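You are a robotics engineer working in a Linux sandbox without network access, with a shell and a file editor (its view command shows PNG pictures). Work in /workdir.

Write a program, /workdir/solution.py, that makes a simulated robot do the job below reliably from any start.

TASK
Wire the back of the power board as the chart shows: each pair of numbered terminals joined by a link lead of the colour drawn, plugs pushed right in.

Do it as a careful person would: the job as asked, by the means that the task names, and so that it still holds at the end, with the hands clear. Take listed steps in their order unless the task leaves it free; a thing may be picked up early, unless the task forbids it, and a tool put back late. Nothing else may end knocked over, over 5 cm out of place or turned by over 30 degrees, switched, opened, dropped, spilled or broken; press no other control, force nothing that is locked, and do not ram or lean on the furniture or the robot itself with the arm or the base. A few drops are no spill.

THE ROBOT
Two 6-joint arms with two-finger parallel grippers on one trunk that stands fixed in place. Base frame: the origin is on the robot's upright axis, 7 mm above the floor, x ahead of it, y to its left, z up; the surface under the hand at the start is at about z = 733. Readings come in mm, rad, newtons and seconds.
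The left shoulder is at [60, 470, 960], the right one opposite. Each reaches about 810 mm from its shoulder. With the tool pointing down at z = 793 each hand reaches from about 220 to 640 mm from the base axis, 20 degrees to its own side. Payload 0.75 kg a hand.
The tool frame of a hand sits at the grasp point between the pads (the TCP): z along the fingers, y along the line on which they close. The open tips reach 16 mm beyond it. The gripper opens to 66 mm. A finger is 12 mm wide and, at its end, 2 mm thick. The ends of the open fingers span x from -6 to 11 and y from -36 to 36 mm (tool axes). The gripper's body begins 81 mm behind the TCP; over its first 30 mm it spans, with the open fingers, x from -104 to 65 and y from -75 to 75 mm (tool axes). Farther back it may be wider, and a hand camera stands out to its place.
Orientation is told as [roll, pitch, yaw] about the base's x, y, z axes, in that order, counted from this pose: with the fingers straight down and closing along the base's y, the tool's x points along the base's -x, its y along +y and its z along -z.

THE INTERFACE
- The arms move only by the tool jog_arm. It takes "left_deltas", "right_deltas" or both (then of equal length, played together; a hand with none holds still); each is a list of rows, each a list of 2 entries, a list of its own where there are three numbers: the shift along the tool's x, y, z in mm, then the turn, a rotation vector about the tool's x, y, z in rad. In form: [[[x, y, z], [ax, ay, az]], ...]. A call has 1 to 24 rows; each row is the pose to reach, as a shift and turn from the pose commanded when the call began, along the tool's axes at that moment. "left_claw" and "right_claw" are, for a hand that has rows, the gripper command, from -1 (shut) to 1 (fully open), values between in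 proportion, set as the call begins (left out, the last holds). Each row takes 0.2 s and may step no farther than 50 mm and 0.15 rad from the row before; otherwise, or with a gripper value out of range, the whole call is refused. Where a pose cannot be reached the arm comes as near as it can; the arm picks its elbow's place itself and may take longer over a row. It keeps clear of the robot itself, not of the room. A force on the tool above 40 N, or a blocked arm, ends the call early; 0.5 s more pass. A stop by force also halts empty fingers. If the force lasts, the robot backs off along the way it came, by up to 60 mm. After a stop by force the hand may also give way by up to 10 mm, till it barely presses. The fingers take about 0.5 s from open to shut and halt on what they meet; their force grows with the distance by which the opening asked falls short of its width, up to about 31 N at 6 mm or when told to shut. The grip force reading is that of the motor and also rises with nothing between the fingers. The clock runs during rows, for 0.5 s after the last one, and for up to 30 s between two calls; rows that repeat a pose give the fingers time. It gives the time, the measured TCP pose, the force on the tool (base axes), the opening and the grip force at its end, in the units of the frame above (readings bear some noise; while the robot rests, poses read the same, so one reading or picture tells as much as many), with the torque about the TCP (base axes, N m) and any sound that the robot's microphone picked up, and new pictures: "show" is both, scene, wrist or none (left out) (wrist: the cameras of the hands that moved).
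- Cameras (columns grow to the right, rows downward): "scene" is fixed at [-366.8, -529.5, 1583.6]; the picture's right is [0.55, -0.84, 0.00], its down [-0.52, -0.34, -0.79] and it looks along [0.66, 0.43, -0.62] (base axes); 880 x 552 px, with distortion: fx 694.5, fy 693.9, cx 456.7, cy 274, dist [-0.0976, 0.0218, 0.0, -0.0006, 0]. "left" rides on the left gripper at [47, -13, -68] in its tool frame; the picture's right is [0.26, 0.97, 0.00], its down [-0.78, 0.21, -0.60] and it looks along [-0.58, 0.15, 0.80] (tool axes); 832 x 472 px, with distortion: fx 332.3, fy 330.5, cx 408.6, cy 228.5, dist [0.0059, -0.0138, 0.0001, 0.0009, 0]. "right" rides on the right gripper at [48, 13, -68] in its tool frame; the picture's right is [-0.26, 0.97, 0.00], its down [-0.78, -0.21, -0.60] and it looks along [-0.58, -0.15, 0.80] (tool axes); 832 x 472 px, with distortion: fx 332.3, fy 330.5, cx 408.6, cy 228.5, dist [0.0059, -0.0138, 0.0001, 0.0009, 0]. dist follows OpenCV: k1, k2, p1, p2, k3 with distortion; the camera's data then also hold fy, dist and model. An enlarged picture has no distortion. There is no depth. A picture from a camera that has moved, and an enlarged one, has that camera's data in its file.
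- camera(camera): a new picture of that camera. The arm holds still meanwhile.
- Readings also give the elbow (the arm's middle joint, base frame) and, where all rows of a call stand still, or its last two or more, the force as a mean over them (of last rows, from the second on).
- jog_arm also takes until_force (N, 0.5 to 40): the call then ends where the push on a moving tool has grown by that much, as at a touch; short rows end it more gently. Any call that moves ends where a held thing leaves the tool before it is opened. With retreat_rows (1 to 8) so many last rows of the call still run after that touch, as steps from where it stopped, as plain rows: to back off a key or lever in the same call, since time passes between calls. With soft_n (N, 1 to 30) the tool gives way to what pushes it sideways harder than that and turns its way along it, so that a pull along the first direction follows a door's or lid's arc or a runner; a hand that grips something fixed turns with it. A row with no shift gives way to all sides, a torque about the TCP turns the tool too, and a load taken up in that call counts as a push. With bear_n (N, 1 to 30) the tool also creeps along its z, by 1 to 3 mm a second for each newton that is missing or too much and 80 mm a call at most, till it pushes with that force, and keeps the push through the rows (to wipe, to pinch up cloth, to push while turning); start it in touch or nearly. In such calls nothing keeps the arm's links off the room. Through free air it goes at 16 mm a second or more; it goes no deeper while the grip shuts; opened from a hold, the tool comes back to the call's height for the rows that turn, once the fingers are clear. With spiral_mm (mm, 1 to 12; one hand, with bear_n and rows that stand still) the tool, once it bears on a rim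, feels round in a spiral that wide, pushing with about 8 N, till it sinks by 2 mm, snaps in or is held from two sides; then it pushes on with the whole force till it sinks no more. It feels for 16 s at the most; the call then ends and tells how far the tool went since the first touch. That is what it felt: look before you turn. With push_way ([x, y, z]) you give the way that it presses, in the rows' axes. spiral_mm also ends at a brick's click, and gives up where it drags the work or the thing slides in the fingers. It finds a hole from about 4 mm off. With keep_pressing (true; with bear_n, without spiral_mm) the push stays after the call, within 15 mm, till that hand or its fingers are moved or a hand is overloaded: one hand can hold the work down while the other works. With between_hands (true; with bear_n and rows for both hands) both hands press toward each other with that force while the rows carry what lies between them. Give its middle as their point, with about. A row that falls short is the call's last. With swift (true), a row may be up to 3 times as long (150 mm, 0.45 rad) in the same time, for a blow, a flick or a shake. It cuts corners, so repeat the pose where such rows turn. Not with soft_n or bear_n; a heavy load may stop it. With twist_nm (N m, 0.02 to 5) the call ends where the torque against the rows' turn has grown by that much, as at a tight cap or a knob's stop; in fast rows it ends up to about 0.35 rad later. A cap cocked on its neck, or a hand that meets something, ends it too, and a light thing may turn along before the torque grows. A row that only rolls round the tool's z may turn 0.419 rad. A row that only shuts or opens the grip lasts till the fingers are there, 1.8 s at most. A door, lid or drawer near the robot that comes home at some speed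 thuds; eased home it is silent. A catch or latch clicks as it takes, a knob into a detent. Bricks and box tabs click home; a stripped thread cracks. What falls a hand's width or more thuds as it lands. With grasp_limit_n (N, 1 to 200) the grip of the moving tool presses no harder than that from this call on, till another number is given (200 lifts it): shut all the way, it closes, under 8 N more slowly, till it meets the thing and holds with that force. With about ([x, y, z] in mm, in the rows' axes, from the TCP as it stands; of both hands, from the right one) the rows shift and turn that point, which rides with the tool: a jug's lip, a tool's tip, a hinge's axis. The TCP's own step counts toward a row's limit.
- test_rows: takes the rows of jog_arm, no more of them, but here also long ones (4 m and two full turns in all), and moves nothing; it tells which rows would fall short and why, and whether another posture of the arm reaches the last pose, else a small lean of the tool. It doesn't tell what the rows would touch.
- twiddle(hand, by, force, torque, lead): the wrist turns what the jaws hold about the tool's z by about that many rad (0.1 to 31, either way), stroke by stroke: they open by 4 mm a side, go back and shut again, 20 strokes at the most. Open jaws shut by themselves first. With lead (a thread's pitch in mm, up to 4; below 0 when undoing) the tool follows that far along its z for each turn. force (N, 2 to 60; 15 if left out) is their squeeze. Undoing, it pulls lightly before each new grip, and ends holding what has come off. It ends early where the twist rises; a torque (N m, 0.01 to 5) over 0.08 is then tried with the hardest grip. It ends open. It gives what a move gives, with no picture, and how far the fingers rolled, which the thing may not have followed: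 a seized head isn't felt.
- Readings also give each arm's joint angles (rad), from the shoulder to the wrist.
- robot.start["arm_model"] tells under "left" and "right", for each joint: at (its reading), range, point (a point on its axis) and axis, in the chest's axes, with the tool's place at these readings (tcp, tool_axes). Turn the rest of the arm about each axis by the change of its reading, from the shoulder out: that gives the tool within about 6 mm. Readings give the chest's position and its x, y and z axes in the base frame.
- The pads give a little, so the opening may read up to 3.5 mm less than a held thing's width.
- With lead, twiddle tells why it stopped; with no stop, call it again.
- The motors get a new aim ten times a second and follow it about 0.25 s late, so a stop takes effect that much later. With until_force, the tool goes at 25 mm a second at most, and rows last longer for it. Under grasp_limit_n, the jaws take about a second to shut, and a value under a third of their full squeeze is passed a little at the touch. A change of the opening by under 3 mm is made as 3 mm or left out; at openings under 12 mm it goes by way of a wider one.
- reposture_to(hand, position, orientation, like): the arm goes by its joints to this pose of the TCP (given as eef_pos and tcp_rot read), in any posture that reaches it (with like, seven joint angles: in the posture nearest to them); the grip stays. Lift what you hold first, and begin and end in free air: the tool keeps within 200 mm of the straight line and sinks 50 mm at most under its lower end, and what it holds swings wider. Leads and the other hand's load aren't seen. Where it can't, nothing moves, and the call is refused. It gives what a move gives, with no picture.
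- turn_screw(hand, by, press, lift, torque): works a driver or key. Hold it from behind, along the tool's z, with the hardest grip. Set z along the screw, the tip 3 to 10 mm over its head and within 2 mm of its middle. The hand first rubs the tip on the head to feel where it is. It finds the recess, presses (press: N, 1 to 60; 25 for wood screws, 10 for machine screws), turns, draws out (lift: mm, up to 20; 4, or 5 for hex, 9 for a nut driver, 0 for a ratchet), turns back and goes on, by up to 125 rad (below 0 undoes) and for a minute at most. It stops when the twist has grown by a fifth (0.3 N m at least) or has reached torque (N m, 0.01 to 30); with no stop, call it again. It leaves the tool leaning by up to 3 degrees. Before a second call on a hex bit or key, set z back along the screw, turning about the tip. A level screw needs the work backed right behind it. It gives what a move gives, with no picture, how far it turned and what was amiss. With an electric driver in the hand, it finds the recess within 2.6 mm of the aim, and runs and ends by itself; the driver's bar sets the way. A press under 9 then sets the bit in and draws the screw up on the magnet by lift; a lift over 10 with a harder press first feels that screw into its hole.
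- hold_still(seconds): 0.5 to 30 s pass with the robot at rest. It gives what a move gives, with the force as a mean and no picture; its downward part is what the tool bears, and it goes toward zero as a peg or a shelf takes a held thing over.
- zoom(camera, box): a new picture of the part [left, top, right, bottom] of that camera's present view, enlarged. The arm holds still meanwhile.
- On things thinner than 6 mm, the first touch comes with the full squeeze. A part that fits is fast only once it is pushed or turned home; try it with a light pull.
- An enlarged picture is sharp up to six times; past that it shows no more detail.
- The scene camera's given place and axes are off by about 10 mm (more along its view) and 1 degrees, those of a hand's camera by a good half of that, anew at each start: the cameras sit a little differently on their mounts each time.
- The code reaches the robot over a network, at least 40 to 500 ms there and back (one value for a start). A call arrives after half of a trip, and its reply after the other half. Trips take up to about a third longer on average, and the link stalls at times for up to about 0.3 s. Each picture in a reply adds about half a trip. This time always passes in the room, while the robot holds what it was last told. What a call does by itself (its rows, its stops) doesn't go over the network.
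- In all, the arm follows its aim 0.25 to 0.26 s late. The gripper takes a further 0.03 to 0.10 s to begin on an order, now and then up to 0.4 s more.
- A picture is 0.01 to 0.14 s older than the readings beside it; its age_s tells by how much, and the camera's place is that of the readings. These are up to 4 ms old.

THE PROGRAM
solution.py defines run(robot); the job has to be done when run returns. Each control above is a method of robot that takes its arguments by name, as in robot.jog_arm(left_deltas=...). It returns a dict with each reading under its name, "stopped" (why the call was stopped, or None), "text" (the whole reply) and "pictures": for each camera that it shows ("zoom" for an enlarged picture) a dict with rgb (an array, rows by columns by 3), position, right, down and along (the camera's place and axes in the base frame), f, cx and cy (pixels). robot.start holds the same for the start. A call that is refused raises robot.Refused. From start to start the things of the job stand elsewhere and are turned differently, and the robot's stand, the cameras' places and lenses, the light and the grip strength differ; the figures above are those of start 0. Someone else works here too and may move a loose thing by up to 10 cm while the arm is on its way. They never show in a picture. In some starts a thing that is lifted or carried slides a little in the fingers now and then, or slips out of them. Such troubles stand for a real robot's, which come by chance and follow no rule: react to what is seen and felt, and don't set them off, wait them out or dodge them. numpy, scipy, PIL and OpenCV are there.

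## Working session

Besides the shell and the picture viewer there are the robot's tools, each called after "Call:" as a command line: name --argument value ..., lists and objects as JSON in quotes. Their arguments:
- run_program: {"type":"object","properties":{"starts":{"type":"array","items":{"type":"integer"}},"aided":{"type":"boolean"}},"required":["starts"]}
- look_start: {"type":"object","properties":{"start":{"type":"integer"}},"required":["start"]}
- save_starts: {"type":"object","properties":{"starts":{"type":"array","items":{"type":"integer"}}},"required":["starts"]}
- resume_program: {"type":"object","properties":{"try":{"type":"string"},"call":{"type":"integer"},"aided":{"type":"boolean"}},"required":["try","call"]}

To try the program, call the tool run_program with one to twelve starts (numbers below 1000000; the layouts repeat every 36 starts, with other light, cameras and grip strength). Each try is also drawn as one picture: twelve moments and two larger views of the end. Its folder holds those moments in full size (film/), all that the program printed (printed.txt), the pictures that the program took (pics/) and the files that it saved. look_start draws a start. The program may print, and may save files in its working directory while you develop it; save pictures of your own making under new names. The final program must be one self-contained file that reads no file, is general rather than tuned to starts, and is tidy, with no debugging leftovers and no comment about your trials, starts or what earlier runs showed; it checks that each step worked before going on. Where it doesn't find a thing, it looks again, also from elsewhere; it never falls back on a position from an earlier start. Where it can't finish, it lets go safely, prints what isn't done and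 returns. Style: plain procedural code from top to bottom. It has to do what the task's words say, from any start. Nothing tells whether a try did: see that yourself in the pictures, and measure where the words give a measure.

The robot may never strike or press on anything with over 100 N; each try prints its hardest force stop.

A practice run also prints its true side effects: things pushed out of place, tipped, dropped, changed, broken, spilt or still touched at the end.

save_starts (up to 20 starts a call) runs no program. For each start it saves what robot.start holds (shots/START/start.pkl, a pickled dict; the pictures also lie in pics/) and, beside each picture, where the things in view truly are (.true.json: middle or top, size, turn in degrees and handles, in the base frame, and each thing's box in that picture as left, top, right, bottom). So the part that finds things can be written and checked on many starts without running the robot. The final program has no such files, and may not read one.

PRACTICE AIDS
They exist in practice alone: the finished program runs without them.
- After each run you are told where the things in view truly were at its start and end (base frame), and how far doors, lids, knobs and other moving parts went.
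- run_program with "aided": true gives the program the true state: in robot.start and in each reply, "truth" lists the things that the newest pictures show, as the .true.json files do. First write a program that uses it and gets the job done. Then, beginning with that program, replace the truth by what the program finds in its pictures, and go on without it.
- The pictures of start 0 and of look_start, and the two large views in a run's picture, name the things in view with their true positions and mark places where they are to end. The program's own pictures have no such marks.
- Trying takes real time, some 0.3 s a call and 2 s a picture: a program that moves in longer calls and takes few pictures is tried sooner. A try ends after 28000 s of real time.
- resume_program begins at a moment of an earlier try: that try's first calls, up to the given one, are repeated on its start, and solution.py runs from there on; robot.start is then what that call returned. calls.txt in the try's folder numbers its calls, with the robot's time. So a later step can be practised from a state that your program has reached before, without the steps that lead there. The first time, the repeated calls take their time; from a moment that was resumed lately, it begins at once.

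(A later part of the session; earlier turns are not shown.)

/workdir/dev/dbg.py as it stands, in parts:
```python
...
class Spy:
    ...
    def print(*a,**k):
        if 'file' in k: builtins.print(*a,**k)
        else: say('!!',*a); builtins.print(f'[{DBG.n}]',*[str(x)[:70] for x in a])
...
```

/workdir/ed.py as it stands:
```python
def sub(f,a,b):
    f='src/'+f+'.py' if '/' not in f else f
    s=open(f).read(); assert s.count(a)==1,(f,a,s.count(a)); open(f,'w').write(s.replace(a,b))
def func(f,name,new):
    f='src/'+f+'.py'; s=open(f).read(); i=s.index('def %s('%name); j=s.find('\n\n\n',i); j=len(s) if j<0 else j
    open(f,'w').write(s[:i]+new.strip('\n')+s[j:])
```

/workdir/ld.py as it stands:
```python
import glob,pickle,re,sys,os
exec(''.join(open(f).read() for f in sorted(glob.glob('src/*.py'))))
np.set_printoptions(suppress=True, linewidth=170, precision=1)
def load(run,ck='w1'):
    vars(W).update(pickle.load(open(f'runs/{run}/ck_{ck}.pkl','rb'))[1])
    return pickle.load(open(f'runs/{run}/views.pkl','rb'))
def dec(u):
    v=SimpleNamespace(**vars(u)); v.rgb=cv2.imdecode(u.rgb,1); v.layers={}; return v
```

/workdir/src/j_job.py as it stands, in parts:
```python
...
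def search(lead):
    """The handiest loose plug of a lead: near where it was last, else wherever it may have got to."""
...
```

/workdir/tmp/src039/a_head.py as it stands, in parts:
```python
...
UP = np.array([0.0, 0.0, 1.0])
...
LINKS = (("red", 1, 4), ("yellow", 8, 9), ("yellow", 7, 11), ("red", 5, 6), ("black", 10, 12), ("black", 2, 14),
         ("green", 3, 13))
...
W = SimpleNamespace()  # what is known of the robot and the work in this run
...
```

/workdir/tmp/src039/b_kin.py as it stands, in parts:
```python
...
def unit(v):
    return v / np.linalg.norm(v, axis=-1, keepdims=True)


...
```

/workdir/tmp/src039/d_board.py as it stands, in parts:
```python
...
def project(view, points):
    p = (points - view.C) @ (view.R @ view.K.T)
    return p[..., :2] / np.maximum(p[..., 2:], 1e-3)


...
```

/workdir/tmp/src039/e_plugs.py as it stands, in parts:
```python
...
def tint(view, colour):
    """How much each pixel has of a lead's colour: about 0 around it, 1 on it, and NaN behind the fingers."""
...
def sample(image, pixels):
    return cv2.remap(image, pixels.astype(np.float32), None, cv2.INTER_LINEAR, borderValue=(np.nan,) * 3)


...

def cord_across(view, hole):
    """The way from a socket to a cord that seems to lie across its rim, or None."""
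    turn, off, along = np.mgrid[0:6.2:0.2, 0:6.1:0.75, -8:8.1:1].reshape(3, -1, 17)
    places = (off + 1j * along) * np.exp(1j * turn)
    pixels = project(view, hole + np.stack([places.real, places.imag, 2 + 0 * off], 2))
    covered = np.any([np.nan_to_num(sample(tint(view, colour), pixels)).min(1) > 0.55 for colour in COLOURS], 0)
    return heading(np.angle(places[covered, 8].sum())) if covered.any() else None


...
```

View /workdir/tmp/m.png

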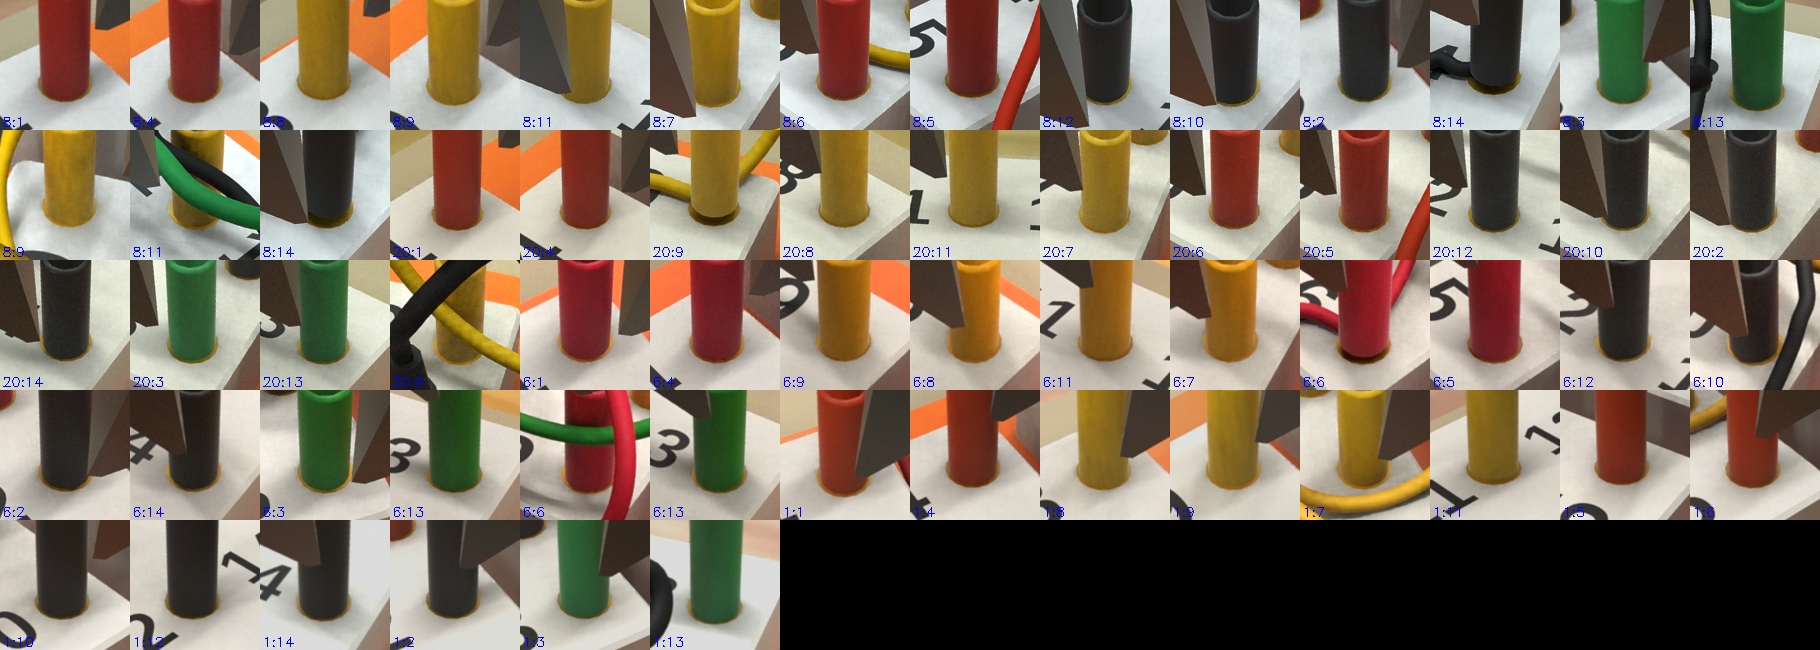

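```bash
cd /workdir && cat > /tmp/e1.py <<'EOF'
from ed import *
sub('e_plugs','def cord_across(','''def looks_flush(view, colour, hole):
    """Whether a plug's body comes right down to its ring or casts a shadow on it; None where the picture hides that."""
    sight, rim = unit(hole - view.C), 5.5 * W.board[4]
    across = unit(np.cross(sight, UP))
    plane = np.stack([across, np.cross(across, sight)])
    light = np.log(cv2.GaussianBlur(view.rgb.astype(np.float32), (0, 0), 1.5) + 12)
    arc = rim * np.array([(np.sin(a), np.cos(a) * sight[2]) for a in np.linspace(-1.4, 1.4, 41)])
    middles = np.mgrid[-5:5:0.15, -5:5:0.15].reshape(2, -1, 1).transpose(1, 2, 0)
    outer, inner = (sample(light, project(view, hole + (middles + k * arc) @ plane))[..., 2] for k in (1.07, 0.93))
    steps = np.nan_to_num(outer - inner).clip(0, 0.5)
    best = steps.sum(1).argmax()
    places = middles[best] + arc[9:-9, None] + np.arange(1.1, 5, 0.2)[:, None] * [0, 1]
    pixels = project(view, hole + places @ plane)
    columns = sample(light, pixels)
    shade = (columns[:, -5:].mean(1, keepdims=True) - columns[:, :10]).max(1)
    shown = (steps[best, 9:-9] > 0.25) & (sample(tint(view, colour), pixels[:, -5:]).min(1) > 0.4)
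    if DEBUG: return shown.sum(), np.sort(shade.max(1)[shown]), middles[best, 0]


def cord_across(''')
EOF
PYTHONPATH=. python3 /tmp/e1.py; cat > t55.py <<'EOF'
exec(open('ld.py').read())
DEBUG=1; rows=[]
for run in [d[5:] for d in sorted(glob.glob('runs/03[49]_*')) if not re.search(r'034_start(7|1|20)$',d)]:
    for e in load(run):
        if e[1]!='seated': continue
        v=dec(e[2]); n=e[4]['number']; c=[l[0] for l in LINKS if n in l[1:]][0]
        k,s,m=looks_flush(v,c,e[4]['hole']); rows.append((np.median(s) if k>=6 else -1,run,n,c,k,np.round(100*np.percentile(s,[15,85])) if k else 0,m))
rows.sort(key=lambda r:-r[0])
for r in rows[:16]: print('%.2f'%r[0],*r[1:])
print(len(rows),'unknown',[(r[1][4:],r[2]) for r in rows if r[0]<0]); print(np.percentile([r[0]*100 for r in rows if r[0]>=0],[10,50,90,95]), np.std([r[6] for r in rows],0), np.mean([r[6] for r in rows],0))
EOF
python3 t55.py
```

```text
1.21 039_start20 9 yellow 23 [110. 132.] [-0.7  0.2]
1.09 039_start8 14 black 23 [ 89. 122.] [-0.7  0.7]
0.82 039_start8 14 black 15 [73. 88.] [0.1 0.1]
0.65 039_start6 6 red 23 [ 41. 109.] [-0.8 -0.7]
0.31 034_start12 13 green 8 [25. 32.] [-0.   0.4]
0.25 039_start15 14 black 18 [-6. 63.] [-0.5 -0. ]
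0.24 034_start12 7 yellow 23 [ 9. 50.] [-0.4 -1.9]
0.20 039_start20 3 green 23 [15. 29.] [-0.8 -1. ]
0.19 039_start6 2 black 19 [17. 21.] [ 0.1 -0.5]
0.17 034_start26 10 black 23 [14. 26.] [-0.  -0.2]
0.17 034_start12 6 red 23 [13. 24.] [-0.4 -0.5]
0.17 039_start9 2 black 16 [15. 19.] [ 0.2 -1.1]
0.17 039_start15 14 black 20 [-0. 62.] [0.5 0.5]
0.17 034_start29 13 green 23 [14. 25.] [-0.2 -1.7]
0.16 039_start1 7 yellow 16 [ 7. 18.] [-0.7  0.5]
0.16 034_start26 11 yellow 23 [11. 23.] [-0.5 -1.2]
301 unknown [('start0', 13), ('start2', 4), ('start5', 14)]
[ 4.4  8.2 12.9 16. ] [0.4 0.7] [-0.2 -0.4]
```

```bash
cd /workdir && ls && wc -l src/* && cat src/a_head.py src/b_kin.py src/c_motion.py
```

```text
build.py
dev
dm.py
ed.py
hd.py
hov.py
ld.py
lg.py
ml.py
mm.py
montage.py
mp.py
pics
pm.py
runs
shots
sl.sh
solution.py
src
st.py
st2.py
start0
t1.py
t10.py
t11.py
t12.py
t13.py
t2.py
t20.py
t21.py
t22.py
t23.py
t24.py
t25.py
t26.py
t27.py
t28.py
t29.py
t3.py
t30.py
t31.py
t32.py
t33.py
t34.py
t35.py
t36.py
t4.py
t40.py
t41.py
t42.py
t43.py
t44.py
t45.py
t46.py
t47.py
t48.py
t5.py
t50.py
t51.py
t52.py
t53.py
t54.py
t55.py
t6.py
t7.py
t8.py
t9.py
tmp
   57 src/a_head.py
   88 src/b_kin.py
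  171 src/c_motion.py
  281 src/d_board.py
  279 src/e_plugs.py
   72 src/f_room.py
  185 src/g_pick.py
  299 src/h_fit.py
  182 src/j_job.py
 1614 total
"""Wire the power board with seven link leads.

The board's sockets serve as a calibration target for both arms and hand cameras.  Each plug is
picked up from above, swivelled in the fingers until it points out of them, and pushed into its
socket.  Lengths are in mm and angles in rad.
"""
import itertools
from types import SimpleNamespace

import cv2
import numpy as np
from scipy.optimize import least_squares
from scipy.spatial.transform import Rotation

HANDS = ("left", "right")
SIDE = {"left": 1, "right": -1}
OTHER = {"left": "right", "right": "left"}
UP = np.array([0.0, 0.0, 1.0])

# The chart's links, the far and short ones first.
LINKS = (("red", 1, 4), ("yellow", 8, 9), ("yellow", 7, 11), ("red", 5, 6), ("black", 10, 12), ("black", 2, 14),
         ("green", 3, 13))
COLOURS = ("red", "yellow", "black", "green")

# Terminals 1 to 14 on the board: x away from the robot, y to its left, at nominal size.
SOCKETS = np.array([(28, 131), (0, 131), (-28, 131), (16, 78), (-16, 78), (-28, 22), (0, 22), (28, 22),
                    (16, -34), (-16, -34), (22, -92), (-22, -92), (22, -130), (-22, -130)], float)

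TABLE, MAT = -52.0, -40.0  # levels under the terminals
TABLE_EDGE = -230.0
# The mat, four corner stops, the plate and five blocks: least and most x, least and most y, and the top.
BOXES = ((-160, 95, -440, 400, MAT), (-73, -39, 143, 177, -30), (-73, -39, -164, -130, -30), (39, 73, 143, 177, -30),
         (39, 73, -164, -130, -30), (-63, 63, -153, 167, -23), (-42, 42, -140, -60, 0), (-31, 31, -45, -5, 0),
         (-42, 42, 11, 51, 0), (-31, 31, 67, 107, 0), (-42, 42, 119, 159, 0))
STOPS = {"left": (-68, 141.5, -36.2), "right": (-68, -128.5, -36.2)}  # where a pin bears on a front corner stop
PIN, BODY, TAIL, RADIUS = 14.0, 26.0, 10.0, 5.0  # a plug at nominal size
SURE = 0.38  # the score over which a plug in a picture is beyond doubt

UPPER_ARM, FOREARM, HAND = np.array([60.0, 0.0, 300.0]), 300.0, 199.7
SPAN = 596.0  # from the shoulder to the wrist, at the most
TOOL_AXES = np.array([[0.0, 0.0, 1.0], [0.0, 1.0, 0.0], [-1.0, 0.0, 0.0]])
JOINT_LOW = np.array([-3.0, -1.7, 0.55, -2.9, 0.25, -2.9])
JOINT_HIGH = np.array([3.0, 1.17, 3.0, 2.9, 2.1, 2.9])
FINGERTIP = np.array([3.4, 0.0, 16.0])  # between the ends of the fingers, in the tool's frame
GRIP = np.array([3.4, 0.0, 11.2])  # where the fingers hold a plug
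STIFFNESS = np.array([68.0, 260.0, 250.0, 70.0, 150.0, 30.0])  # N m per rad
DEAD_BAND = np.array([2.8, 1.4, 7.3, 2.3, 3.2, 3.2]) / 1000
LOADED_BAND = np.array([0, 26.5, 0, 0, 0, 0]) / 1e6  # more dead band for each mm of the hand's lever
SAG = np.array([0, 42.5, 24.3, 106, 37.3, 0]) / 1e6  # for each mm of that lever

W = SimpleNamespace()  # what is known of the robot and the work in this run


class Trouble(Exception):
    """A step did not work out."""


# ---------------------------------------------------------------- geometry

def unit(v):
    return v / np.linalg.norm(v, axis=-1, keepdims=True)


def rot_x(a):
    c, s = np.cos(a), np.sin(a)
    return np.array([[1, 0, 0], [0, c, -s], [0, s, c]])


def rot_y(a):
    c, s = np.cos(a), np.sin(a)
    return np.array([[c, 0, s], [0, 1, 0], [-s, 0, c]])


def rot_z(a):
    c, s = np.cos(a), np.sin(a)
    return np.array([[c, -s, 0], [s, c, 0], [0, 0, 1]])


def from_rotvec(v):
    return cv2.Rodrigues(np.asarray(v, float))[0]


def to_rotvec(R):
    return Rotation.from_matrix(R).as_rotvec()


def heading(yaw):
    return np.array([np.cos(yaw), np.sin(yaw), 0.0])


def attitude(yaw, tilt=0.0, roll=0.0):
    """Tool axes with the fingers tilted from straight down toward the heading; the camera trails."""
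    return rot_z(yaw) @ rot_y(-tilt) @ rot_x(roll) @ np.diag([-1.0, 1.0, -1.0])


def shoulder(hand):
    return np.array([60.0, 470.0 * SIDE[hand], 960.0]) + W.stand[hand]


def links(hand, q):
    """Joint axes, a point on each, and the tool's place and axes."""
    s, base = SIDE[hand], shoulder(hand)
    waist = rot_z(-s * q[0])
    elbow = base + waist @ rot_y(q[1]) @ UPPER_ARM
    forearm = waist @ rot_y(q[1] + q[2] - np.pi / 2)
    wrist = elbow + FOREARM * forearm[:, 0]
    bent = forearm @ rot_x(-s * q[3]) @ rot_y(q[4])
    axes = np.array([-s * UP, waist[:, 1], waist[:, 1], -s * forearm[:, 0], bent[:, 1], -s * bent[:, 0]])
    points = np.array([base, base, elbow, wrist, wrist, wrist])
    return axes, points, wrist + HAND * bent[:, 0], bent @ rot_x(-s * q[5]) @ TOOL_AXES


def forward(hand, q):
    return links(hand, q)[2:]


def inverse(hand, p, R):
    """Joint angles for a tool pose, elbow up and wrist unflipped; None beyond reach."""
    s, upper = SIDE[hand], np.linalg.norm(UPPER_ARM)
    w = p - HAND * R[:, 2] - shoulder(hand)
    d = np.linalg.norm(w)
    if not 100 < d < upper + FOREARM - 0.5:
        return None
    azimuth, crank = np.arctan2(w[1], w[0]), np.arctan2(UPPER_ARM[0], UPPER_ARM[2])
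    lift = (np.arctan2(np.hypot(w[0], w[1]), w[2]) - crank
            - np.arccos((upper ** 2 + d ** 2 - FOREARM ** 2) / (2 * upper * d)))
    bend = np.pi + crank - np.arccos((upper ** 2 + FOREARM ** 2 - d ** 2) / (2 * upper * FOREARM))
    M = (rot_z(azimuth) @ rot_y(lift + bend - np.pi / 2)).T @ R @ TOOL_AXES.T
    return np.array([-s * azimuth, lift, bend, -s * np.arctan2(M[1, 0], -M[2, 0]),
                     np.arccos(np.clip(M[0, 0], -1, 1)), -s * np.arctan2(M[0, 1], M[0, 2])])


def joint_margin(hand, q):
    """How far the true joint angles q keep from the limits and from the stretched or straight-wrist postures."""
    if q is None:
        return -1.0
    q = q - W.offset[hand]
    return min((q - JOINT_LOW).min(), (JOINT_HIGH - q).min())


def jacobian(hand, q, point):
    axes, points = links(hand, q)[:2]
    return np.cross(axes, point - points).T


# ---------------------------------------------------------------- motion

def read_pose(hand):
    rpy = W.reading[hand + "_tcp_rot"]
    return np.array(W.reading[hand + "_eef_pos"], float), Rotation.from_euler("xyz", rpy).as_matrix() @ attitude(0)


def read_joints(hand):
    """Motor angles; the tool pose is told more finely than the angles themselves."""
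    told = np.delete(np.array(W.reading[hand + "_joint angles"], float), 2)
    p, R = read_pose(hand)
    solved = inverse(hand, p + W.stand[hand], R)
    return solved if solved is not None and np.abs(solved - told).max() < 0.02 else told


def joints(hand):
    return read_joints(hand) + W.offset[hand]


def pose(hand):
    return forward(hand, joints(hand))


def opening(hand):
    return W.reading[hand + "_gripper_width"]


def pressing(hand):
    return W.reading[hand + "_wrist_force"][2]


def jog(hand, rows, width=None, **options):
    options[hand + "_deltas"] = [[[float(v) for v in shift], [float(v) for v in turn]] for shift, turn in rows]
    if width is not None:
        options[hand + "_claw"] = float(np.clip(width / 33.0 - 1, -1, 1))
    try:
        W.reading = W.robot.jog_arm(**options)
        stopped = W.reading["stopped"]
    except W.robot.Refused as refusal:
        stopped = str(refusal)
    if stopped:
        forget_aim(hand)
        raise Trouble(stopped)


def slack(hand, q):
    """Each joint's sag and dead band, which grow with the weight that it bears."""
    axes, points, p, _ = links(hand, q)
    lever = np.cross(axes, 0.6 * points[3] + 0.4 * p - points)[:, 2]
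    return SAG * lever, DEAD_BAND + LOADED_BAND * np.abs(lever)


def follow(hand, path, push=None, **options):
    """Run through true joint angles, leading each joint by its dead band.

    The joints are springs: with `push` (N) they are strained to press so at the end.  Without it the tool is
    taken to be free, and what it misses its goal by corrects the estimate of where the motors aim.
    """
    if any(q is None for q in path):
        raise Trouble("the %s arm cannot make a move" % hand)
    last, aims = joints(hand), [W.aim[hand] + W.offset[hand]]
    sag, band = slack(hand, last)
    play = np.clip((aims[0] - last - sag - W.strain[hand]) / band, -1, 1)
    strain = np.zeros(6)
    if push is not None:
        p, R = forward(hand, path[-1])
        strain = jacobian(hand, path[-1], p + R @ FINGERTIP).T @ push / 1000 / STIFFNESS
    for row, q in enumerate(path, 1):
        strained = W.strain[hand] + (strain - W.strain[hand]) * row / len(path)
        urge = q - last + 0.5 * strain / len(path)
        play = np.where(np.abs(urge) > 0.0008 / len(path), np.sign(urge), 0.7 * play)
        sag, band = slack(hand, q)
        aims += joint_path(hand, aims[-1], q + sag + band * play + strained, 48, 0.145)
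        last = q
    poses = [forward(hand, aim - W.offset[hand]) for aim in aims]
    for first in range(0, len(aims) - 1, 24):
        p, R = poses[first]
        jog(hand, [(R.T @ (a - p), to_rotvec(R.T @ A)) for a, A in poses[first + 1:first + 25]], **options)
    W.aim[hand], W.strain[hand] = aims[-1] - W.offset[hand], strain
    if push is None:
        doubt = W.doubt[hand]
        W.aim[hand] += doubt * np.clip(joints(hand) - last, -0.04 * doubt, 0.04 * doubt)
        W.doubt[hand] = max(0.72 * doubt, 0.2)


def forget_aim(hand):
    W.aim[hand], W.strain[hand], W.doubt[hand] = read_joints(hand) + slack(hand, joints(hand))[0], np.zeros(6), 0.9


def relax(hand):
    """Stop pressing, without moving."""
    follow(hand, [joints(hand)] * 3, push=0 * UP)


def joint_path(hand, start, goal, step=30.0, turn=0.11):
    count = 1
    while True:
        path = np.linspace(start, goal, count + 1)
        poses = [forward(hand, q) for q in path]
        need = max(max(np.linalg.norm(a - b) / step, np.arccos(np.clip((np.sum(A * B) - 1) / 2, -1, 1)) / turn)
                   for (a, A), (b, B) in zip(poses, poses[1:]))
        if need <= 1:
            return list(path[1:])
        count = max(count + 1, int(np.ceil(count * need)))


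def straight_path(hand, start, goal, step=30.0, turn=0.11):
    """Joint angles along a straight line between two tool poses; None where the arm cannot follow it."""
    (p, R), (p1, R1) = start, goal
    spin = to_rotvec(R1 @ R.T)
    count = int(max(np.linalg.norm(p1 - p) / step, np.linalg.norm(spin) / turn)) + 1
    path = [inverse(hand, p + (p1 - p) * t, from_rotvec(spin * t) @ R) for t in np.linspace(0, 1, count + 1)]
    if min(joint_margin(hand, q) for q in path[1:]) < -0.06:
        return None
    if path[0] is None or np.abs(np.diff(path, axis=0)).max() > 0.6:
        return None
    return path[1:]


def swing(hand, q, **options):
    follow(hand, joint_path(hand, joints(hand), q), **options)


def move(hand, p, R, step=30.0, turn=0.11, **options):
    follow(hand, straight_path(hand, pose(hand), (p, R), step, turn) or [None], **options)


def lifted(hand, p, R, height):
    """A pose raised to a height, and drawn in as far as the arm needs for that."""
    p = np.r_[p[:2], max(p[2], height)]
    wrist = p - HAND * R[:, 2] - shoulder(hand)
    excess = np.linalg.norm(wrist[:2]) - np.sqrt(SPAN ** 2 - wrist[2] ** 2)
    return p - max(excess, 0) * unit(wrist * [1, 1, 0]), R


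def travel(hand, p, R, height, **options):
    """Go up to a height, across without sinking under it, and down to a pose."""
    ends = []
    for end in (pose(hand), (p, R)):
        above = lifted(hand, *end, height)
        low, high = inverse(hand, *end), inverse(hand, *above)
        if low is None or high is None:
            raise Trouble("the %s arm cannot make a move" % hand)
        ends.append([low] + (straight_path(hand, end, above) or joint_path(hand, low, high)) + [high])
    across = joint_path(hand, ends[0][-1], ends[1][-1])
    for q in across:
        point = forward(hand, q)[0]
        q[1] -= max(height - point[2], 0) / max(np.linalg.norm((point - shoulder(hand))[:2]), 200)
    follow(hand, ends[0][1:] + across + ends[1][-2::-1], **options)


def shift(hand, by, **options):
    p, R = pose(hand)
    move(hand, p + by, R, **options)


def settle(hand, p, R, tolerance=1.0, tries=4):
    """Correct the resting pose until the fingertips are where they should be."""
    for _ in range(tries):
        here, axes = pose(hand)
        if np.linalg.norm(here - p + 20 * (axes - R)[:, 2]) < tolerance:
            break
        move(hand, p, R)
        if np.linalg.norm(pose(hand)[0] - p) > 6 and np.linalg.norm(W.reading[hand + "_wrist_force"]) > 12:
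            raise Trouble("something is in the %s hand's way" % hand)


def grip(hand, width, force=200):
    jog(hand, [(np.zeros(3), np.zeros(3))] * 3, width, grasp_limit_n=force)
```

```bash
cd /workdir && cat src/h_fit.py
```

```text
# ---------------------------------------------------------------- fitting plugs

def upright_pose(hand, number, axis, tip):
    """The roomiest attitude that holds a plug upright over a socket, and its merit; under 0 it will not do."""
    hole, best = socket_at(number), (-9.0, None)
    fixed, lean = obstacles(hole, level(5)), from_rotvec(unit(np.cross(axis, UP)) * np.arccos(axis[2]))
    for skew in np.arange(-1.5, 1.51, 0.1):
        R = attitude(bearing(hand, hole) + skew) @ lean
        margin = min(joint_margin(hand, inverse(hand, hole + z * UP - R @ tip, R)) for z in (-14, 20))
        if margin > 0 and axis[2] > np.cos(1.0):
            room = clearance(fixed, hole - 10 * UP - R @ tip, R, 15)
            merit = (min(room, 9) + 1) / 10 + 3 * min(margin, 0.15) - 0.1 * abs(skew)
            best = max(best, (merit, R), key=lambda entry: entry[0])
    return best


def best_angle(hand, number):
    """The angle between plug and fingers that suits a socket best, allowing for a swivel that is a little off."""
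    angles = np.arange(0.26, 0.9, 0.07)
    axes = np.stack([np.sin(angles), 0 * angles, np.cos(angles)], 1)
    merits = np.array([upright_pose(hand, number, axis, GRIP + 30 * axis)[0] for axis in axes]) - angles
    return angles[1 + np.min([merits[:-2], merits[1:-1], merits[2:]], 0).argmax()]


def swivel(hand, held, angle):
    """Turn a loosely held plug in the fingers by walking the hand round its pin, which bears on a corner stop."""
    side, pivot = SIDE[hand], from_board(np.add(STOPS[hand], [(0.5, 3, -2)[W.misses[hand] % 3], 0, 0]))
    length, fixed = np.linalg.norm(held.tip - GRIP) - 1.5, obstacles(pivot, level(MAT + 1))
    plans = []
    for skew in (0.17, 0.0, 0.3):
        for roll in (0.3, 0.2, 0.1):
            frame = rot_z(W.board[3] - side * (np.pi / 2 + skew)) @ rot_x(side * roll)
            poses = []
            for tilt, inside in np.linspace([0.68, held.angle], [np.clip(angle, 0.5, 0.68), angle], 12):
                R = frame @ attitude(0, tilt)
                poses.append((pivot - R @ (GRIP + length * np.array([np.sin(inside), 0, np.cos(inside)])), R))
            margin = min(joint_margin(hand, inverse(hand, *poses[k])) for k in (0, 6, 11))
            room = min(clearance(fixed, *poses[k], 9) for k in (0, 6, 11))
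            plans.append((min(room, 6) + 100 * min(margin, 0.05), frame, poses))
    _, frame, poses = max(plans, key=lambda plan: plan[0])
    R = poses[0][1]
    start = pivot - R @ (held.tip - 1.5 * held.axis) + 5 * frame[:, 0]
    travel(hand, start + 20 * frame[:, 2] - 20 * heading(W.board[3]), R, level(35))
    check_hold(hand)
    move(hand, start + 8 * frame[:, 2], R, step=8)
    settle(hand, start, R, 1.2, 3)
    grip(hand, 0, 7)
    follow(hand, [inverse(hand, p - frame[:, 0], R) for p, R in poses[:1] + poses + poses[-1:]], push=0 * UP)
    grip(hand, 0)
    shift(hand, 3 * frame[:, 0], step=3, push=0 * UP)
    shift(hand, 45 * frame[:, 2] - 15 * heading(W.board[3]))


def point_out(hand, colour, number):
    """Swivel the held plug until it points out of the fingers as a socket needs it."""
    held, angle, beyond = see_held(hand, colour), best_angle(hand, number), 0.1
    for _ in range(4):
        if held.score < 0.12 or held.angle > 1.9 or abs(held.axis[1]) > 0.25 or (held.base - GRIP) @ held.axis < 5:
            raise Trouble("a plug sits askew in the fingers")
        if held.angle < angle + 0.2:
            return held
        swivel(hand, held, angle - beyond)
        before, held = held.angle, see_held(hand, colour)
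        if held.angle > min(before - 0.1, angle + 0.55):
            W.misses[hand] += 1
        else:
            beyond += 0.7 * (held.angle - angle)
    return held


def hold_over(hand, held, number, height):
    """Bring the held plug upright over a socket, at a height on the way; gives it as seen there, and the attitude."""
    axis = held.axis
    for allowed in (0.05, 0.06, 0.1):
        merit, R = upright_pose(hand, number, axis, held.tip)
        if merit < 0:
            raise Trouble("a plug sits awkwardly in the fingers")
        p = socket_at(number) - R @ held.tip
        if to_board(pose(hand)[0])[0] < -70:
            travel(hand, from_board([-80, SOCKETS[number - 1, 1], height]) - R @ held.tip, R, level(40))
        if np.linalg.norm(pose(hand)[0] - p) > 35 or np.sum(pose(hand)[1] * R) < 2.9:
            travel(hand, p + min(height, 40) * UP, R, p[2] + height)
        move(hand, p + 12 * UP, R, step=8)
        seen = see_held(hand, held.colour)
        held = seen if seen.score > min(held.score, 0.3) else held
        held.view = seen.view
        if held.axis @ axis > np.cos(allowed):
            return held, R
        axis = unit(held.axis + axis) if held.axis @ axis > np.cos(0.1) else held.axis
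    raise Trouble("a plug would not stay upright")


def ring_near(view, number):
    """Where a picture shows a socket's ring, or None."""
    hole = socket_at(number)
    rings = find_rings(view, hole - [14, 14, 0], (112, 112), 0.25)
    rings = rings[np.linalg.norm(rings - hole, axis=1) < 5]
    return rings[0] if len(rings) else None


def feel_in(hand, tip, R, ring, beside):
    """Feel a pin into a socket and push it on as far as the grip allows; tells where the tip is, from the ring.

    A touch beside the ring first tells how far the tip really is from the camera.
    """
    def place():
        p, axes = pose(hand)
        return p + axes @ tip - ring

    def go(to, **options):
        move(hand, ring + to - R @ tip, R, **options)
        check_hold(hand)
        return place()

    go(beside + 5 * UP, step=5)
    for depth in (2, 4.5, 7):
        touch = go(beside - depth * UP, step=2, push=0 * UP)[2]
        if touch + depth > 2.2 or pressing(hand) > 9:
            break
    sight = unit(tip - camera_pose(hand, np.zeros(3), np.eye(3))[0])
    tip = tip - sight * np.clip(touch, -5, 3) / (R @ sight)[2]
    offsets = np.mgrid[-4:4.1:0.25, -4:4.1:0.25, 0:1].reshape(3, -1).T
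    chance = np.exp(-np.linalg.norm(offsets, axis=1) / 0.7)
    for _ in range(7):
        aim = offsets[cv2.GaussianBlur(chance.reshape(33, 33), (0, 0), 3).argmax()]
        go(place() * [1, 1, 0] + 4 * UP, step=4, push=0 * UP)
        go(aim + 3 * UP, step=4)
        landed = go(aim - 3.5 * UP, step=2, push=-1.5 * UP)
        if landed[2] < -1.6:
            aim = landed * [1, 1, 0]
            for force in (4, 8, 12, 14, 16):
                landed = go(aim + (landed[2] - 2.5) * UP, step=2, push=-force * UP)
                if landed[2] < -8 or pressing(hand) > 20 or (force > 10 and landed[2] > -3.5):
                    break
            if landed[2] < -3.5:
                break
        chance *= 1 - 0.9 * np.exp(-(np.linalg.norm((offsets - landed)[:, :2], axis=1) / 1.2) ** 4)
    relax(hand)
    return landed


def insert(hand, held, number, height):
    """Get the held plug's pin well into a socket.

    Tells where the socket was felt, how far the plug stands out, and the way to a cord that lies close by.
    """
    for attempt in range(3):
        held, R = hold_over(hand, held, number, height)
        ring = ring_near(held.view, number)
        ring = socket_at(number) if ring is None else ring
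        cord = cord_across(held.view, ring)
        beside = unit(R[:, 0] * [1, 1, 0]) if cord is None else -cord
        W.engaged = True
        landed = feel_in(hand, held.tip, R, ring, 6.5 * rot_z(2.1 * attempt) @ beside)
        if landed[2] < -4.5:
            return ring + landed * [1, 1, 0], W.board[4] * PIN + landed[2], cord
        shift(hand, 12 * UP, step=4)
        W.engaged = False
    raise Trouble("the pin did not go in")


def push_home(hand, p, R, sway, floor):
    """Press straight down over a place, then rocking to all sides, with a force that is kept by its reading."""
    excess = 0.0
    for force, x, y in ((12, 0, 0), (22, 0, 0), (28, 0, 0), (30, 1, 0), (30, -1, 0), (30, 0, 1), (30, 0, -1), (32, 0, 0)):
        z = pose(hand)[0][2]
        if z < floor or opening(hand) < 2.5:
            break
        try:
            move(hand, np.r_[p[:2], z], R, step=1, push=np.array([sway * x, sway * y, excess - force]))
        except Trouble:
            return
        if z - pose(hand)[0][2] < 0.6 or pressing(hand) > force:
            excess = np.clip(excess + 0.6 * (pressing(hand) - force), -8, 15)
    relax(hand)


def press(hand, R, hole, gap, sway):
    """Take a plug that stands in its socket by the tail and push it home; tells how far it still stands out."""
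    scale, lean = W.board[4], -R[2, 0]
    edge = FINGERTIP + [3.5 * lean, 0, 0]
    p = hole + (scale * BODY + gap + 2 + (5.1 - 3.5 * lean) * lean) * UP - R @ edge
    for _ in range(4):
        grip(hand, 15)
        move(hand, p, R, step=6)
        settle(hand, p, R, 1.0, 3)
        grip(hand, 0)
        if 3.2 < opening(hand) / scale < 7.4:
            break
        p = p + (5 * UP if opening(hand) > 5 else 4 * R[:, 2])
    else:
        raise Trouble("a plug's tail could not be taken")
    push_home(hand, p, R, sway, level(BODY - 5) - (R @ edge)[2])
    # The tail tapers, so the opening tells how far above the plug's body the fingertips hold it.
    tips = pose(hand)[0] + pose(hand)[1] @ edge
    gap = tips[2] - hole[2] - scale * BODY - 2.7 * (6.6 * scale - opening(hand)) - lean
    if not -3.5 < gap < scale * PIN or not 3.2 < opening(hand) / scale < 7.4:
        raise Trouble("the fingers slid off a plug's tail")
    return gap


def rake(hand, R, hole, way):
    """Draw the open fingertips along the block past a plug, to push out a cord that is caught under it."""
    ahead, fixed = unit(-R[:, 0] * [1, 1, 0]), obstacles(hole, level(5))
    p = hole - 5.1 * R[2, 0] * UP - R @ FINGERTIP - 13 * (1 - abs(way @ ahead)) * ahead
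    start, end = (next((p + far * way for far in fars if clearance(fixed, p + far * way, R, 13) > -1), p)
                  for fars in ((-6, -4, -2), (11, 8, 5, 3)))
    if clearance(fixed, start, R, 13) < -3:
        return False
    grip(hand, 17)
    move(hand, start + 26 * UP, R, step=5)
    move(hand, start, R, step=3, push=-2 * UP)
    grip(hand, 13)
    move(hand, end, R, step=2, push=2 * way)
    move(hand, p + 26 * UP, R, step=4, push=0 * UP, width=17)
    return True


def rise(hand, height):
    """Draw the fingers back and up step by step; False as soon as something holds the hand."""
    p, R = pose(hand)
    while p[2] < height:
        p = lifted(hand, p + 10 * unit(0.5 * UP - R[:, 2]), R, 0)[0]
        move(hand, p, R, step=5)
        if (p - pose(hand)[0])[2] > 5:
            return False
    return True


def back_out(hand, turn, far):
    """The pose that takes the backs of the fingers up to so far from where they are, without going higher."""
    p, R = pose(hand)
    tips, best = p + R @ FINGERTIP, (0, p, R)
    fixed = obstacles(tips, min(level(-1), tips[2]))
    room = min(clearance(fixed, p, R, 15), 1)
    for lean, back, aside, share in itertools.product((0, 0.15, 0.3, 0.45), (0, 12, 24, 36), (0, -0.3, 0.3), (1, 0.5, 0)):
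        by = back * (R[:, 0] + aside * R[:, 1])
        by[2] = np.clip(by[2], min(level(10) - tips[2], 0), 0)
        attitudes = [(t, rot_z(t * share * turn) @ R @ rot_y(-t * lean)) for t in (0.35, 0.7, 1)]
        poses = [(tips + t * by - A @ FINGERTIP, A) for t, A in attitudes]
        merit = min(back + 85 * lean, far) - 0.1 * back - 10 * lean - 5 * abs(aside) + 30 * share * abs(turn)
        if merit > best[0] and all(reaches(hand, *at) and clearance(fixed, *at, 15) >= room for at in poses):
            best = (merit, *poses[-1])
    return best[1:]


def withdraw(hand):
    """Open the fingers and leave the board.

    A standing loop of cord may have slipped over the shoulder on a finger's back, and would lift the board with it.
    So the hand first backs out from under it.
    """
    grip(hand, 15 if W.engaged else max(opening(hand), 18))
    engaged, W.engaged = W.engaged, False
    for turn, far in ((0, 36 * engaged), (0, 70), (0.5, 70), (-0.5, 70)):
        move(hand, *back_out(hand, turn, far), step=5, turn=0.07)
        low = pose(hand)
        if rise(hand, level(70)):
            return
        move(hand, *low, step=5)
    raise Trouble("the hand is caught in a cord")


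def seat(hand, number, hole, gap, cord):
    """Push a plug that stands in its socket right in, raking from under it a cord that keeps it out."""
    R, allowed = pose(hand)[1], 1.6 if cord is None else 1.0
    ways = [rot_z(turn * np.pi / 2) @ unit(-R[:, 0] * [1, 1, 0]) for turn in (0, 2, 1, 3)]
    W.engaged = True
    gap = press(hand, R, hole, gap, 3)
    if gap > allowed:
        again = press(hand, R, hole, gap, 6)
        gap = again if again < gap - 1.5 else (gap + again) / 2
    for way in ways if cord is None else sorted(ways, key=lambda way: -way @ cord):
        if gap > allowed and rake(hand, R, hole, way):
            again = press(hand, R, hole, gap, 5)
            gap = again if again < gap - 1.5 else (gap + again) / 2
    (W.home if gap <= allowed else W.proud).add(number)
    withdraw(hand)


def revisit(hand, number):
    """Look whether a plug stands in a socket after all, and if so seat it."""
    hole, angle = socket_at(number), best_angle(hand, number)
    axis = np.array([np.sin(angle), 0, np.cos(angle)])
    R = upright_pose(hand, number, axis, GRIP + 30 * axis)[1]
    take_turn(hand)
    travel(hand, *lifted(hand, hole - R @ (FINGERTIP + [0, 0, 20]), R, level(85)), level(100), width=30)
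    for aside in (0, 18, -36):
        shift(hand, aside * R[:, 1] - abs(aside) / 3 * R[:, 2])
        view = look_at(hand, hole + 15 * UP, 32)
        plug = standing_plug(view, W.fitted[number], number)
        if plug:
            move(hand, *lifted(hand, hole - R @ (FINGERTIP + [0, 0, 15]), R, level(72)), step=8)
            return seat(hand, number, hole, max((plug.base - hole)[2], 0) + 1, None)
        if ring_near(view, number) is not None:
            break
    del W.fitted[number]
```

```bash
cd /workdir && cat src/j_job.py
```

```text
# ---------------------------------------------------------------- the job

def nearest_hand(point):
    return min(HANDS, key=lambda hand: distance(hand, point))


def search_spots():
    """Places to look at, beside the board first."""
    places = ((-110, 280), (0, 510), (-120, 80), (0, 80), (30, 290), (-110, 540), (130, 450), (30, 650))
    return [from_board([x, side * y, MAT]) for x, y in places for side in (1, -1)]


def take_stock():
    """Note where the leads' plugs lie beside the board, by colour and side."""
    for hand in reversed(HANDS):
        for spot in search_spots()[HANDS.index(hand):4:2]:
            view = survey(hand, spot)
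            for colour in COLOURS:
                if (colour, hand) not in W.stock:
                    plugs = [plug for plug in loose_plugs(view, colour, 2, lambda place: 0.45) if plug.score > 0.3]
                    if plugs:
                        W.stock[colour, hand] = np.array([middle(plug) for plug in plugs])


def choose_lead(colour, *numbers):
    """The lead for a link, with the order of its two sockets and the hand for each."""
    long = colour in ("black", "green")
    far = {hand: max(distance(hand, socket_at(n)) for n in numbers) for hand in HANDS}
    from_stop = {hand: min(np.linalg.norm(SOCKETS[n - 1] - STOPS[hand][:2]) for n in numbers) for hand in HANDS}
    hand = min((h for h in HANDS if long or from_stop[h] < 190),
               key=lambda h: max(far[h], 640) + 40 * ((colour, h) not in W.stock) + 0.1 * from_stop[h])
    ends = [(n, nearest_hand(socket_at(n)) if long and distance(hand, socket_at(n)) > 660 else hand)
            for n in sorted(numbers, key=lambda n: np.linalg.norm(SOCKETS[n - 1] - STOPS[hand][:2]))]
    if long and (colour, ends[0][1]) not in W.stock:
        ends.reverse()
    side = ends[0][1] if (colour, ends[0][1]) in W.stock else OTHER[ends[0][1]]
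    place = np.mean(W.stock.pop((colour, side), [lane_spot(hand, 0)]), 0)
    return SimpleNamespace(colour=colour, long=long, ends=ends, place=place)


def search(lead):
    """The handiest loose plug of a lead: near where it was last, else wherever it may have got to."""
    others = [place for (colour, _), places in W.stock.items() if colour == lead.colour for place in places]
    tether = 430 if lead.long else 260

    def beyond(place):
        return np.linalg.norm(place - socket_at(lead.anchor)) - tether if lead.anchor else 0

    def doubt(place):
        away = np.linalg.norm(place - lead.place)
        foreign = beyond(place) > 0 or any(np.linalg.norm(place - other) < min(away, 150) for other in others)
        return foreign + min(away / 1000, 0.2)

    spots = sorted((spot for spot in search_spots() if beyond(spot) < 70), key=lambda s: np.linalg.norm(s - lead.place))
    best = None
    for count, spot in enumerate([lead.place] + spots):
        view = survey(lead.hand if distance(lead.hand, spot) < 620 else nearest_hand(spot), spot)
        for plug in loose_plugs(view, lead.colour, 1 if lead.anchor and len(lead.tried) < 2 else 2, doubt):
            failures = sum(np.linalg.norm((plug.base - place)[:2]) < 8 for place in lead.tried)
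            for hand in HANDS:
                if distance(hand, plug.base) < 760:
                    cost = (plan_grasp(hand, plug).cost + 3 * failures + 4 * (hand != lead.hand)
                            + 3 * max(0.5 - plug.score, 0) + 12 * (plug.score < SURE))
                    best = (cost, plug, hand) if best is None or cost < best[0] else best
        if best and best[0] < (12 if lead.anchor else 8.5) + 3 * count:
            break
    if best is None:
        raise Trouble("no loose %s plug was found" % lead.colour)
    return best[1:]


def stage(hand, lead, number):
    """Lay the held plug in front of the board for the hand that is to fit it."""
    side = SIDE[lead.hand]
    spot = lane_spot(lead.hand, SOCKETS[(lead.anchor or number) - 1, 1] if hand == lead.hand else -300 * side)
    while hand != lead.hand and side * spot[1] < 0:
        spot = lane_spot(lead.hand, to_board(spot)[1] + 10 * side)
    if not lead.anchor and not lead.long:
        trail_down(hand, spot + 110 * SIDE[hand] * heading(W.board[3] + np.pi / 2), spot)
    lead.place = spot
    put_down(hand, spot)


def fit_plug(lead, number):
    """One try at getting a plug of a lead into a socket."""
    plug, hand = search(lead)
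    lead.place = middle(plug) if plug.score > SURE else lead.place
    lead.tried.append(plug.base)
    if not pick(hand, plug) or hand != lead.hand:
        stage(hand, lead, number)
        return
    trailing = not lead.anchor and not lead.long
    if trailing:
        lead.place = lane_spot(hand, (STOPS[hand][1] + SOCKETS[number - 1, 1]) / 2 - 50 * SIDE[hand])
        trail_down(hand, lead.place, from_board(STOPS[hand]))
    held = point_out(hand, lead.colour, number)
    W.fitted[number] = lead.colour
    seat(hand, number, *insert(hand, held, number, 18 if trailing else 50))


def let_go(y):
    """After a mishap, put down what is still held near a y on the board and get clear; tells where, if anywhere."""
    spot, hand = None, max(HANDS, key=lambda hand: np.linalg.norm(pose(hand)[0] - parking(hand)))
    try:
        relax(hand)
        if 1.2 < opening(hand) < 12 and not W.engaged and rise(hand, level(60)):
            spot = lane_spot(hand, y)
            put_down(hand, spot)
    except Trouble as trouble:
        print("While putting a plug down:", trouble)
    try:
        withdraw(hand)
    except Trouble as trouble:
        print("While getting clear:", trouble)
    return spot


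def check_place(hand):
    """Make sure that the board still lies between its corner stops."""
    for y in (0, 60 * SIDE[hand]):
        view = survey(hand, from_board([-70, y, 0]))
        rings = find_rings(view, W.board[:3] - [120, 240, 0], (960, 480), 0.5)
        in_place = np.sum(np.linalg.norm(rings[:, None] - from_board(SOCKETS), axis=2) < 5)
        if len(W.fitted) > 11 or len(rings) < 3 or 4 * in_place >= len(rings):
            return
    raise Trouble("the board has left its place")


def wire(lead):
    """Fit those of a lead's plugs that are not right in yet."""
    for number, lead.hand in lead.ends:
        lead.anchor, lead.tried = next((n for n, _ in lead.ends if n != number and n in W.fitted), None), []
        for _ in range(10):
            if number in W.home | W.proud:
                break
            try:
                if number in W.fitted:
                    revisit(lead.hand, number)
                else:
                    fit_plug(lead, number)
            except Trouble as trouble:
                print("Socket %d: %s" % (number, trouble))
                spot = let_go(SOCKETS[(lead.anchor or number) - 1, 1])
                lead.place, W.mishaps = lead.place if spot is None else spot, W.mishaps + 1
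                if W.mishaps > 24:
                    raise Trouble("too much went wrong")
                check_place(lead.hand)
        if number not in W.fitted:
            return


def check_board():
    """Look over the board and strike off each socket that shows its bare ring and no plug."""
    for hand in HANDS:
        survey(hand, from_board([-45, 70 * SIDE[hand], 0]))
        view = look_at(hand, from_board([0, 70 * SIDE[hand], 0]), 100)
        for number, colour in list(W.fitted.items()):
            if (ring_near(view, number) is not None
                    and likeness(view, colour, socket_at(number)[None], -UP[None], (2.5,))[0] < 0.1):
                print("Socket %d is empty again" % number)
                W.home.discard(number)


def run(robot):
    begin(robot)
    try:
        calibrate()
        take_stock()
        leads = []
        for link in LINKS:
            leads.append(choose_lead(*link))
            wire(leads[-1])
        check_board()
        W.proud.clear()
        for lead in leads:
            wire(lead)
        for hand in HANDS:
            take_turn(hand)
    except Trouble as trouble:
        print("Stopped:", trouble)
    undone = ["%d to %d (%s)" % (a, b, colour) for colour, a, b in LINKS if {a, b} - W.home]
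    print("Not done: " + ", ".join(undone) if undone else "All seven links are plugged in.")
```

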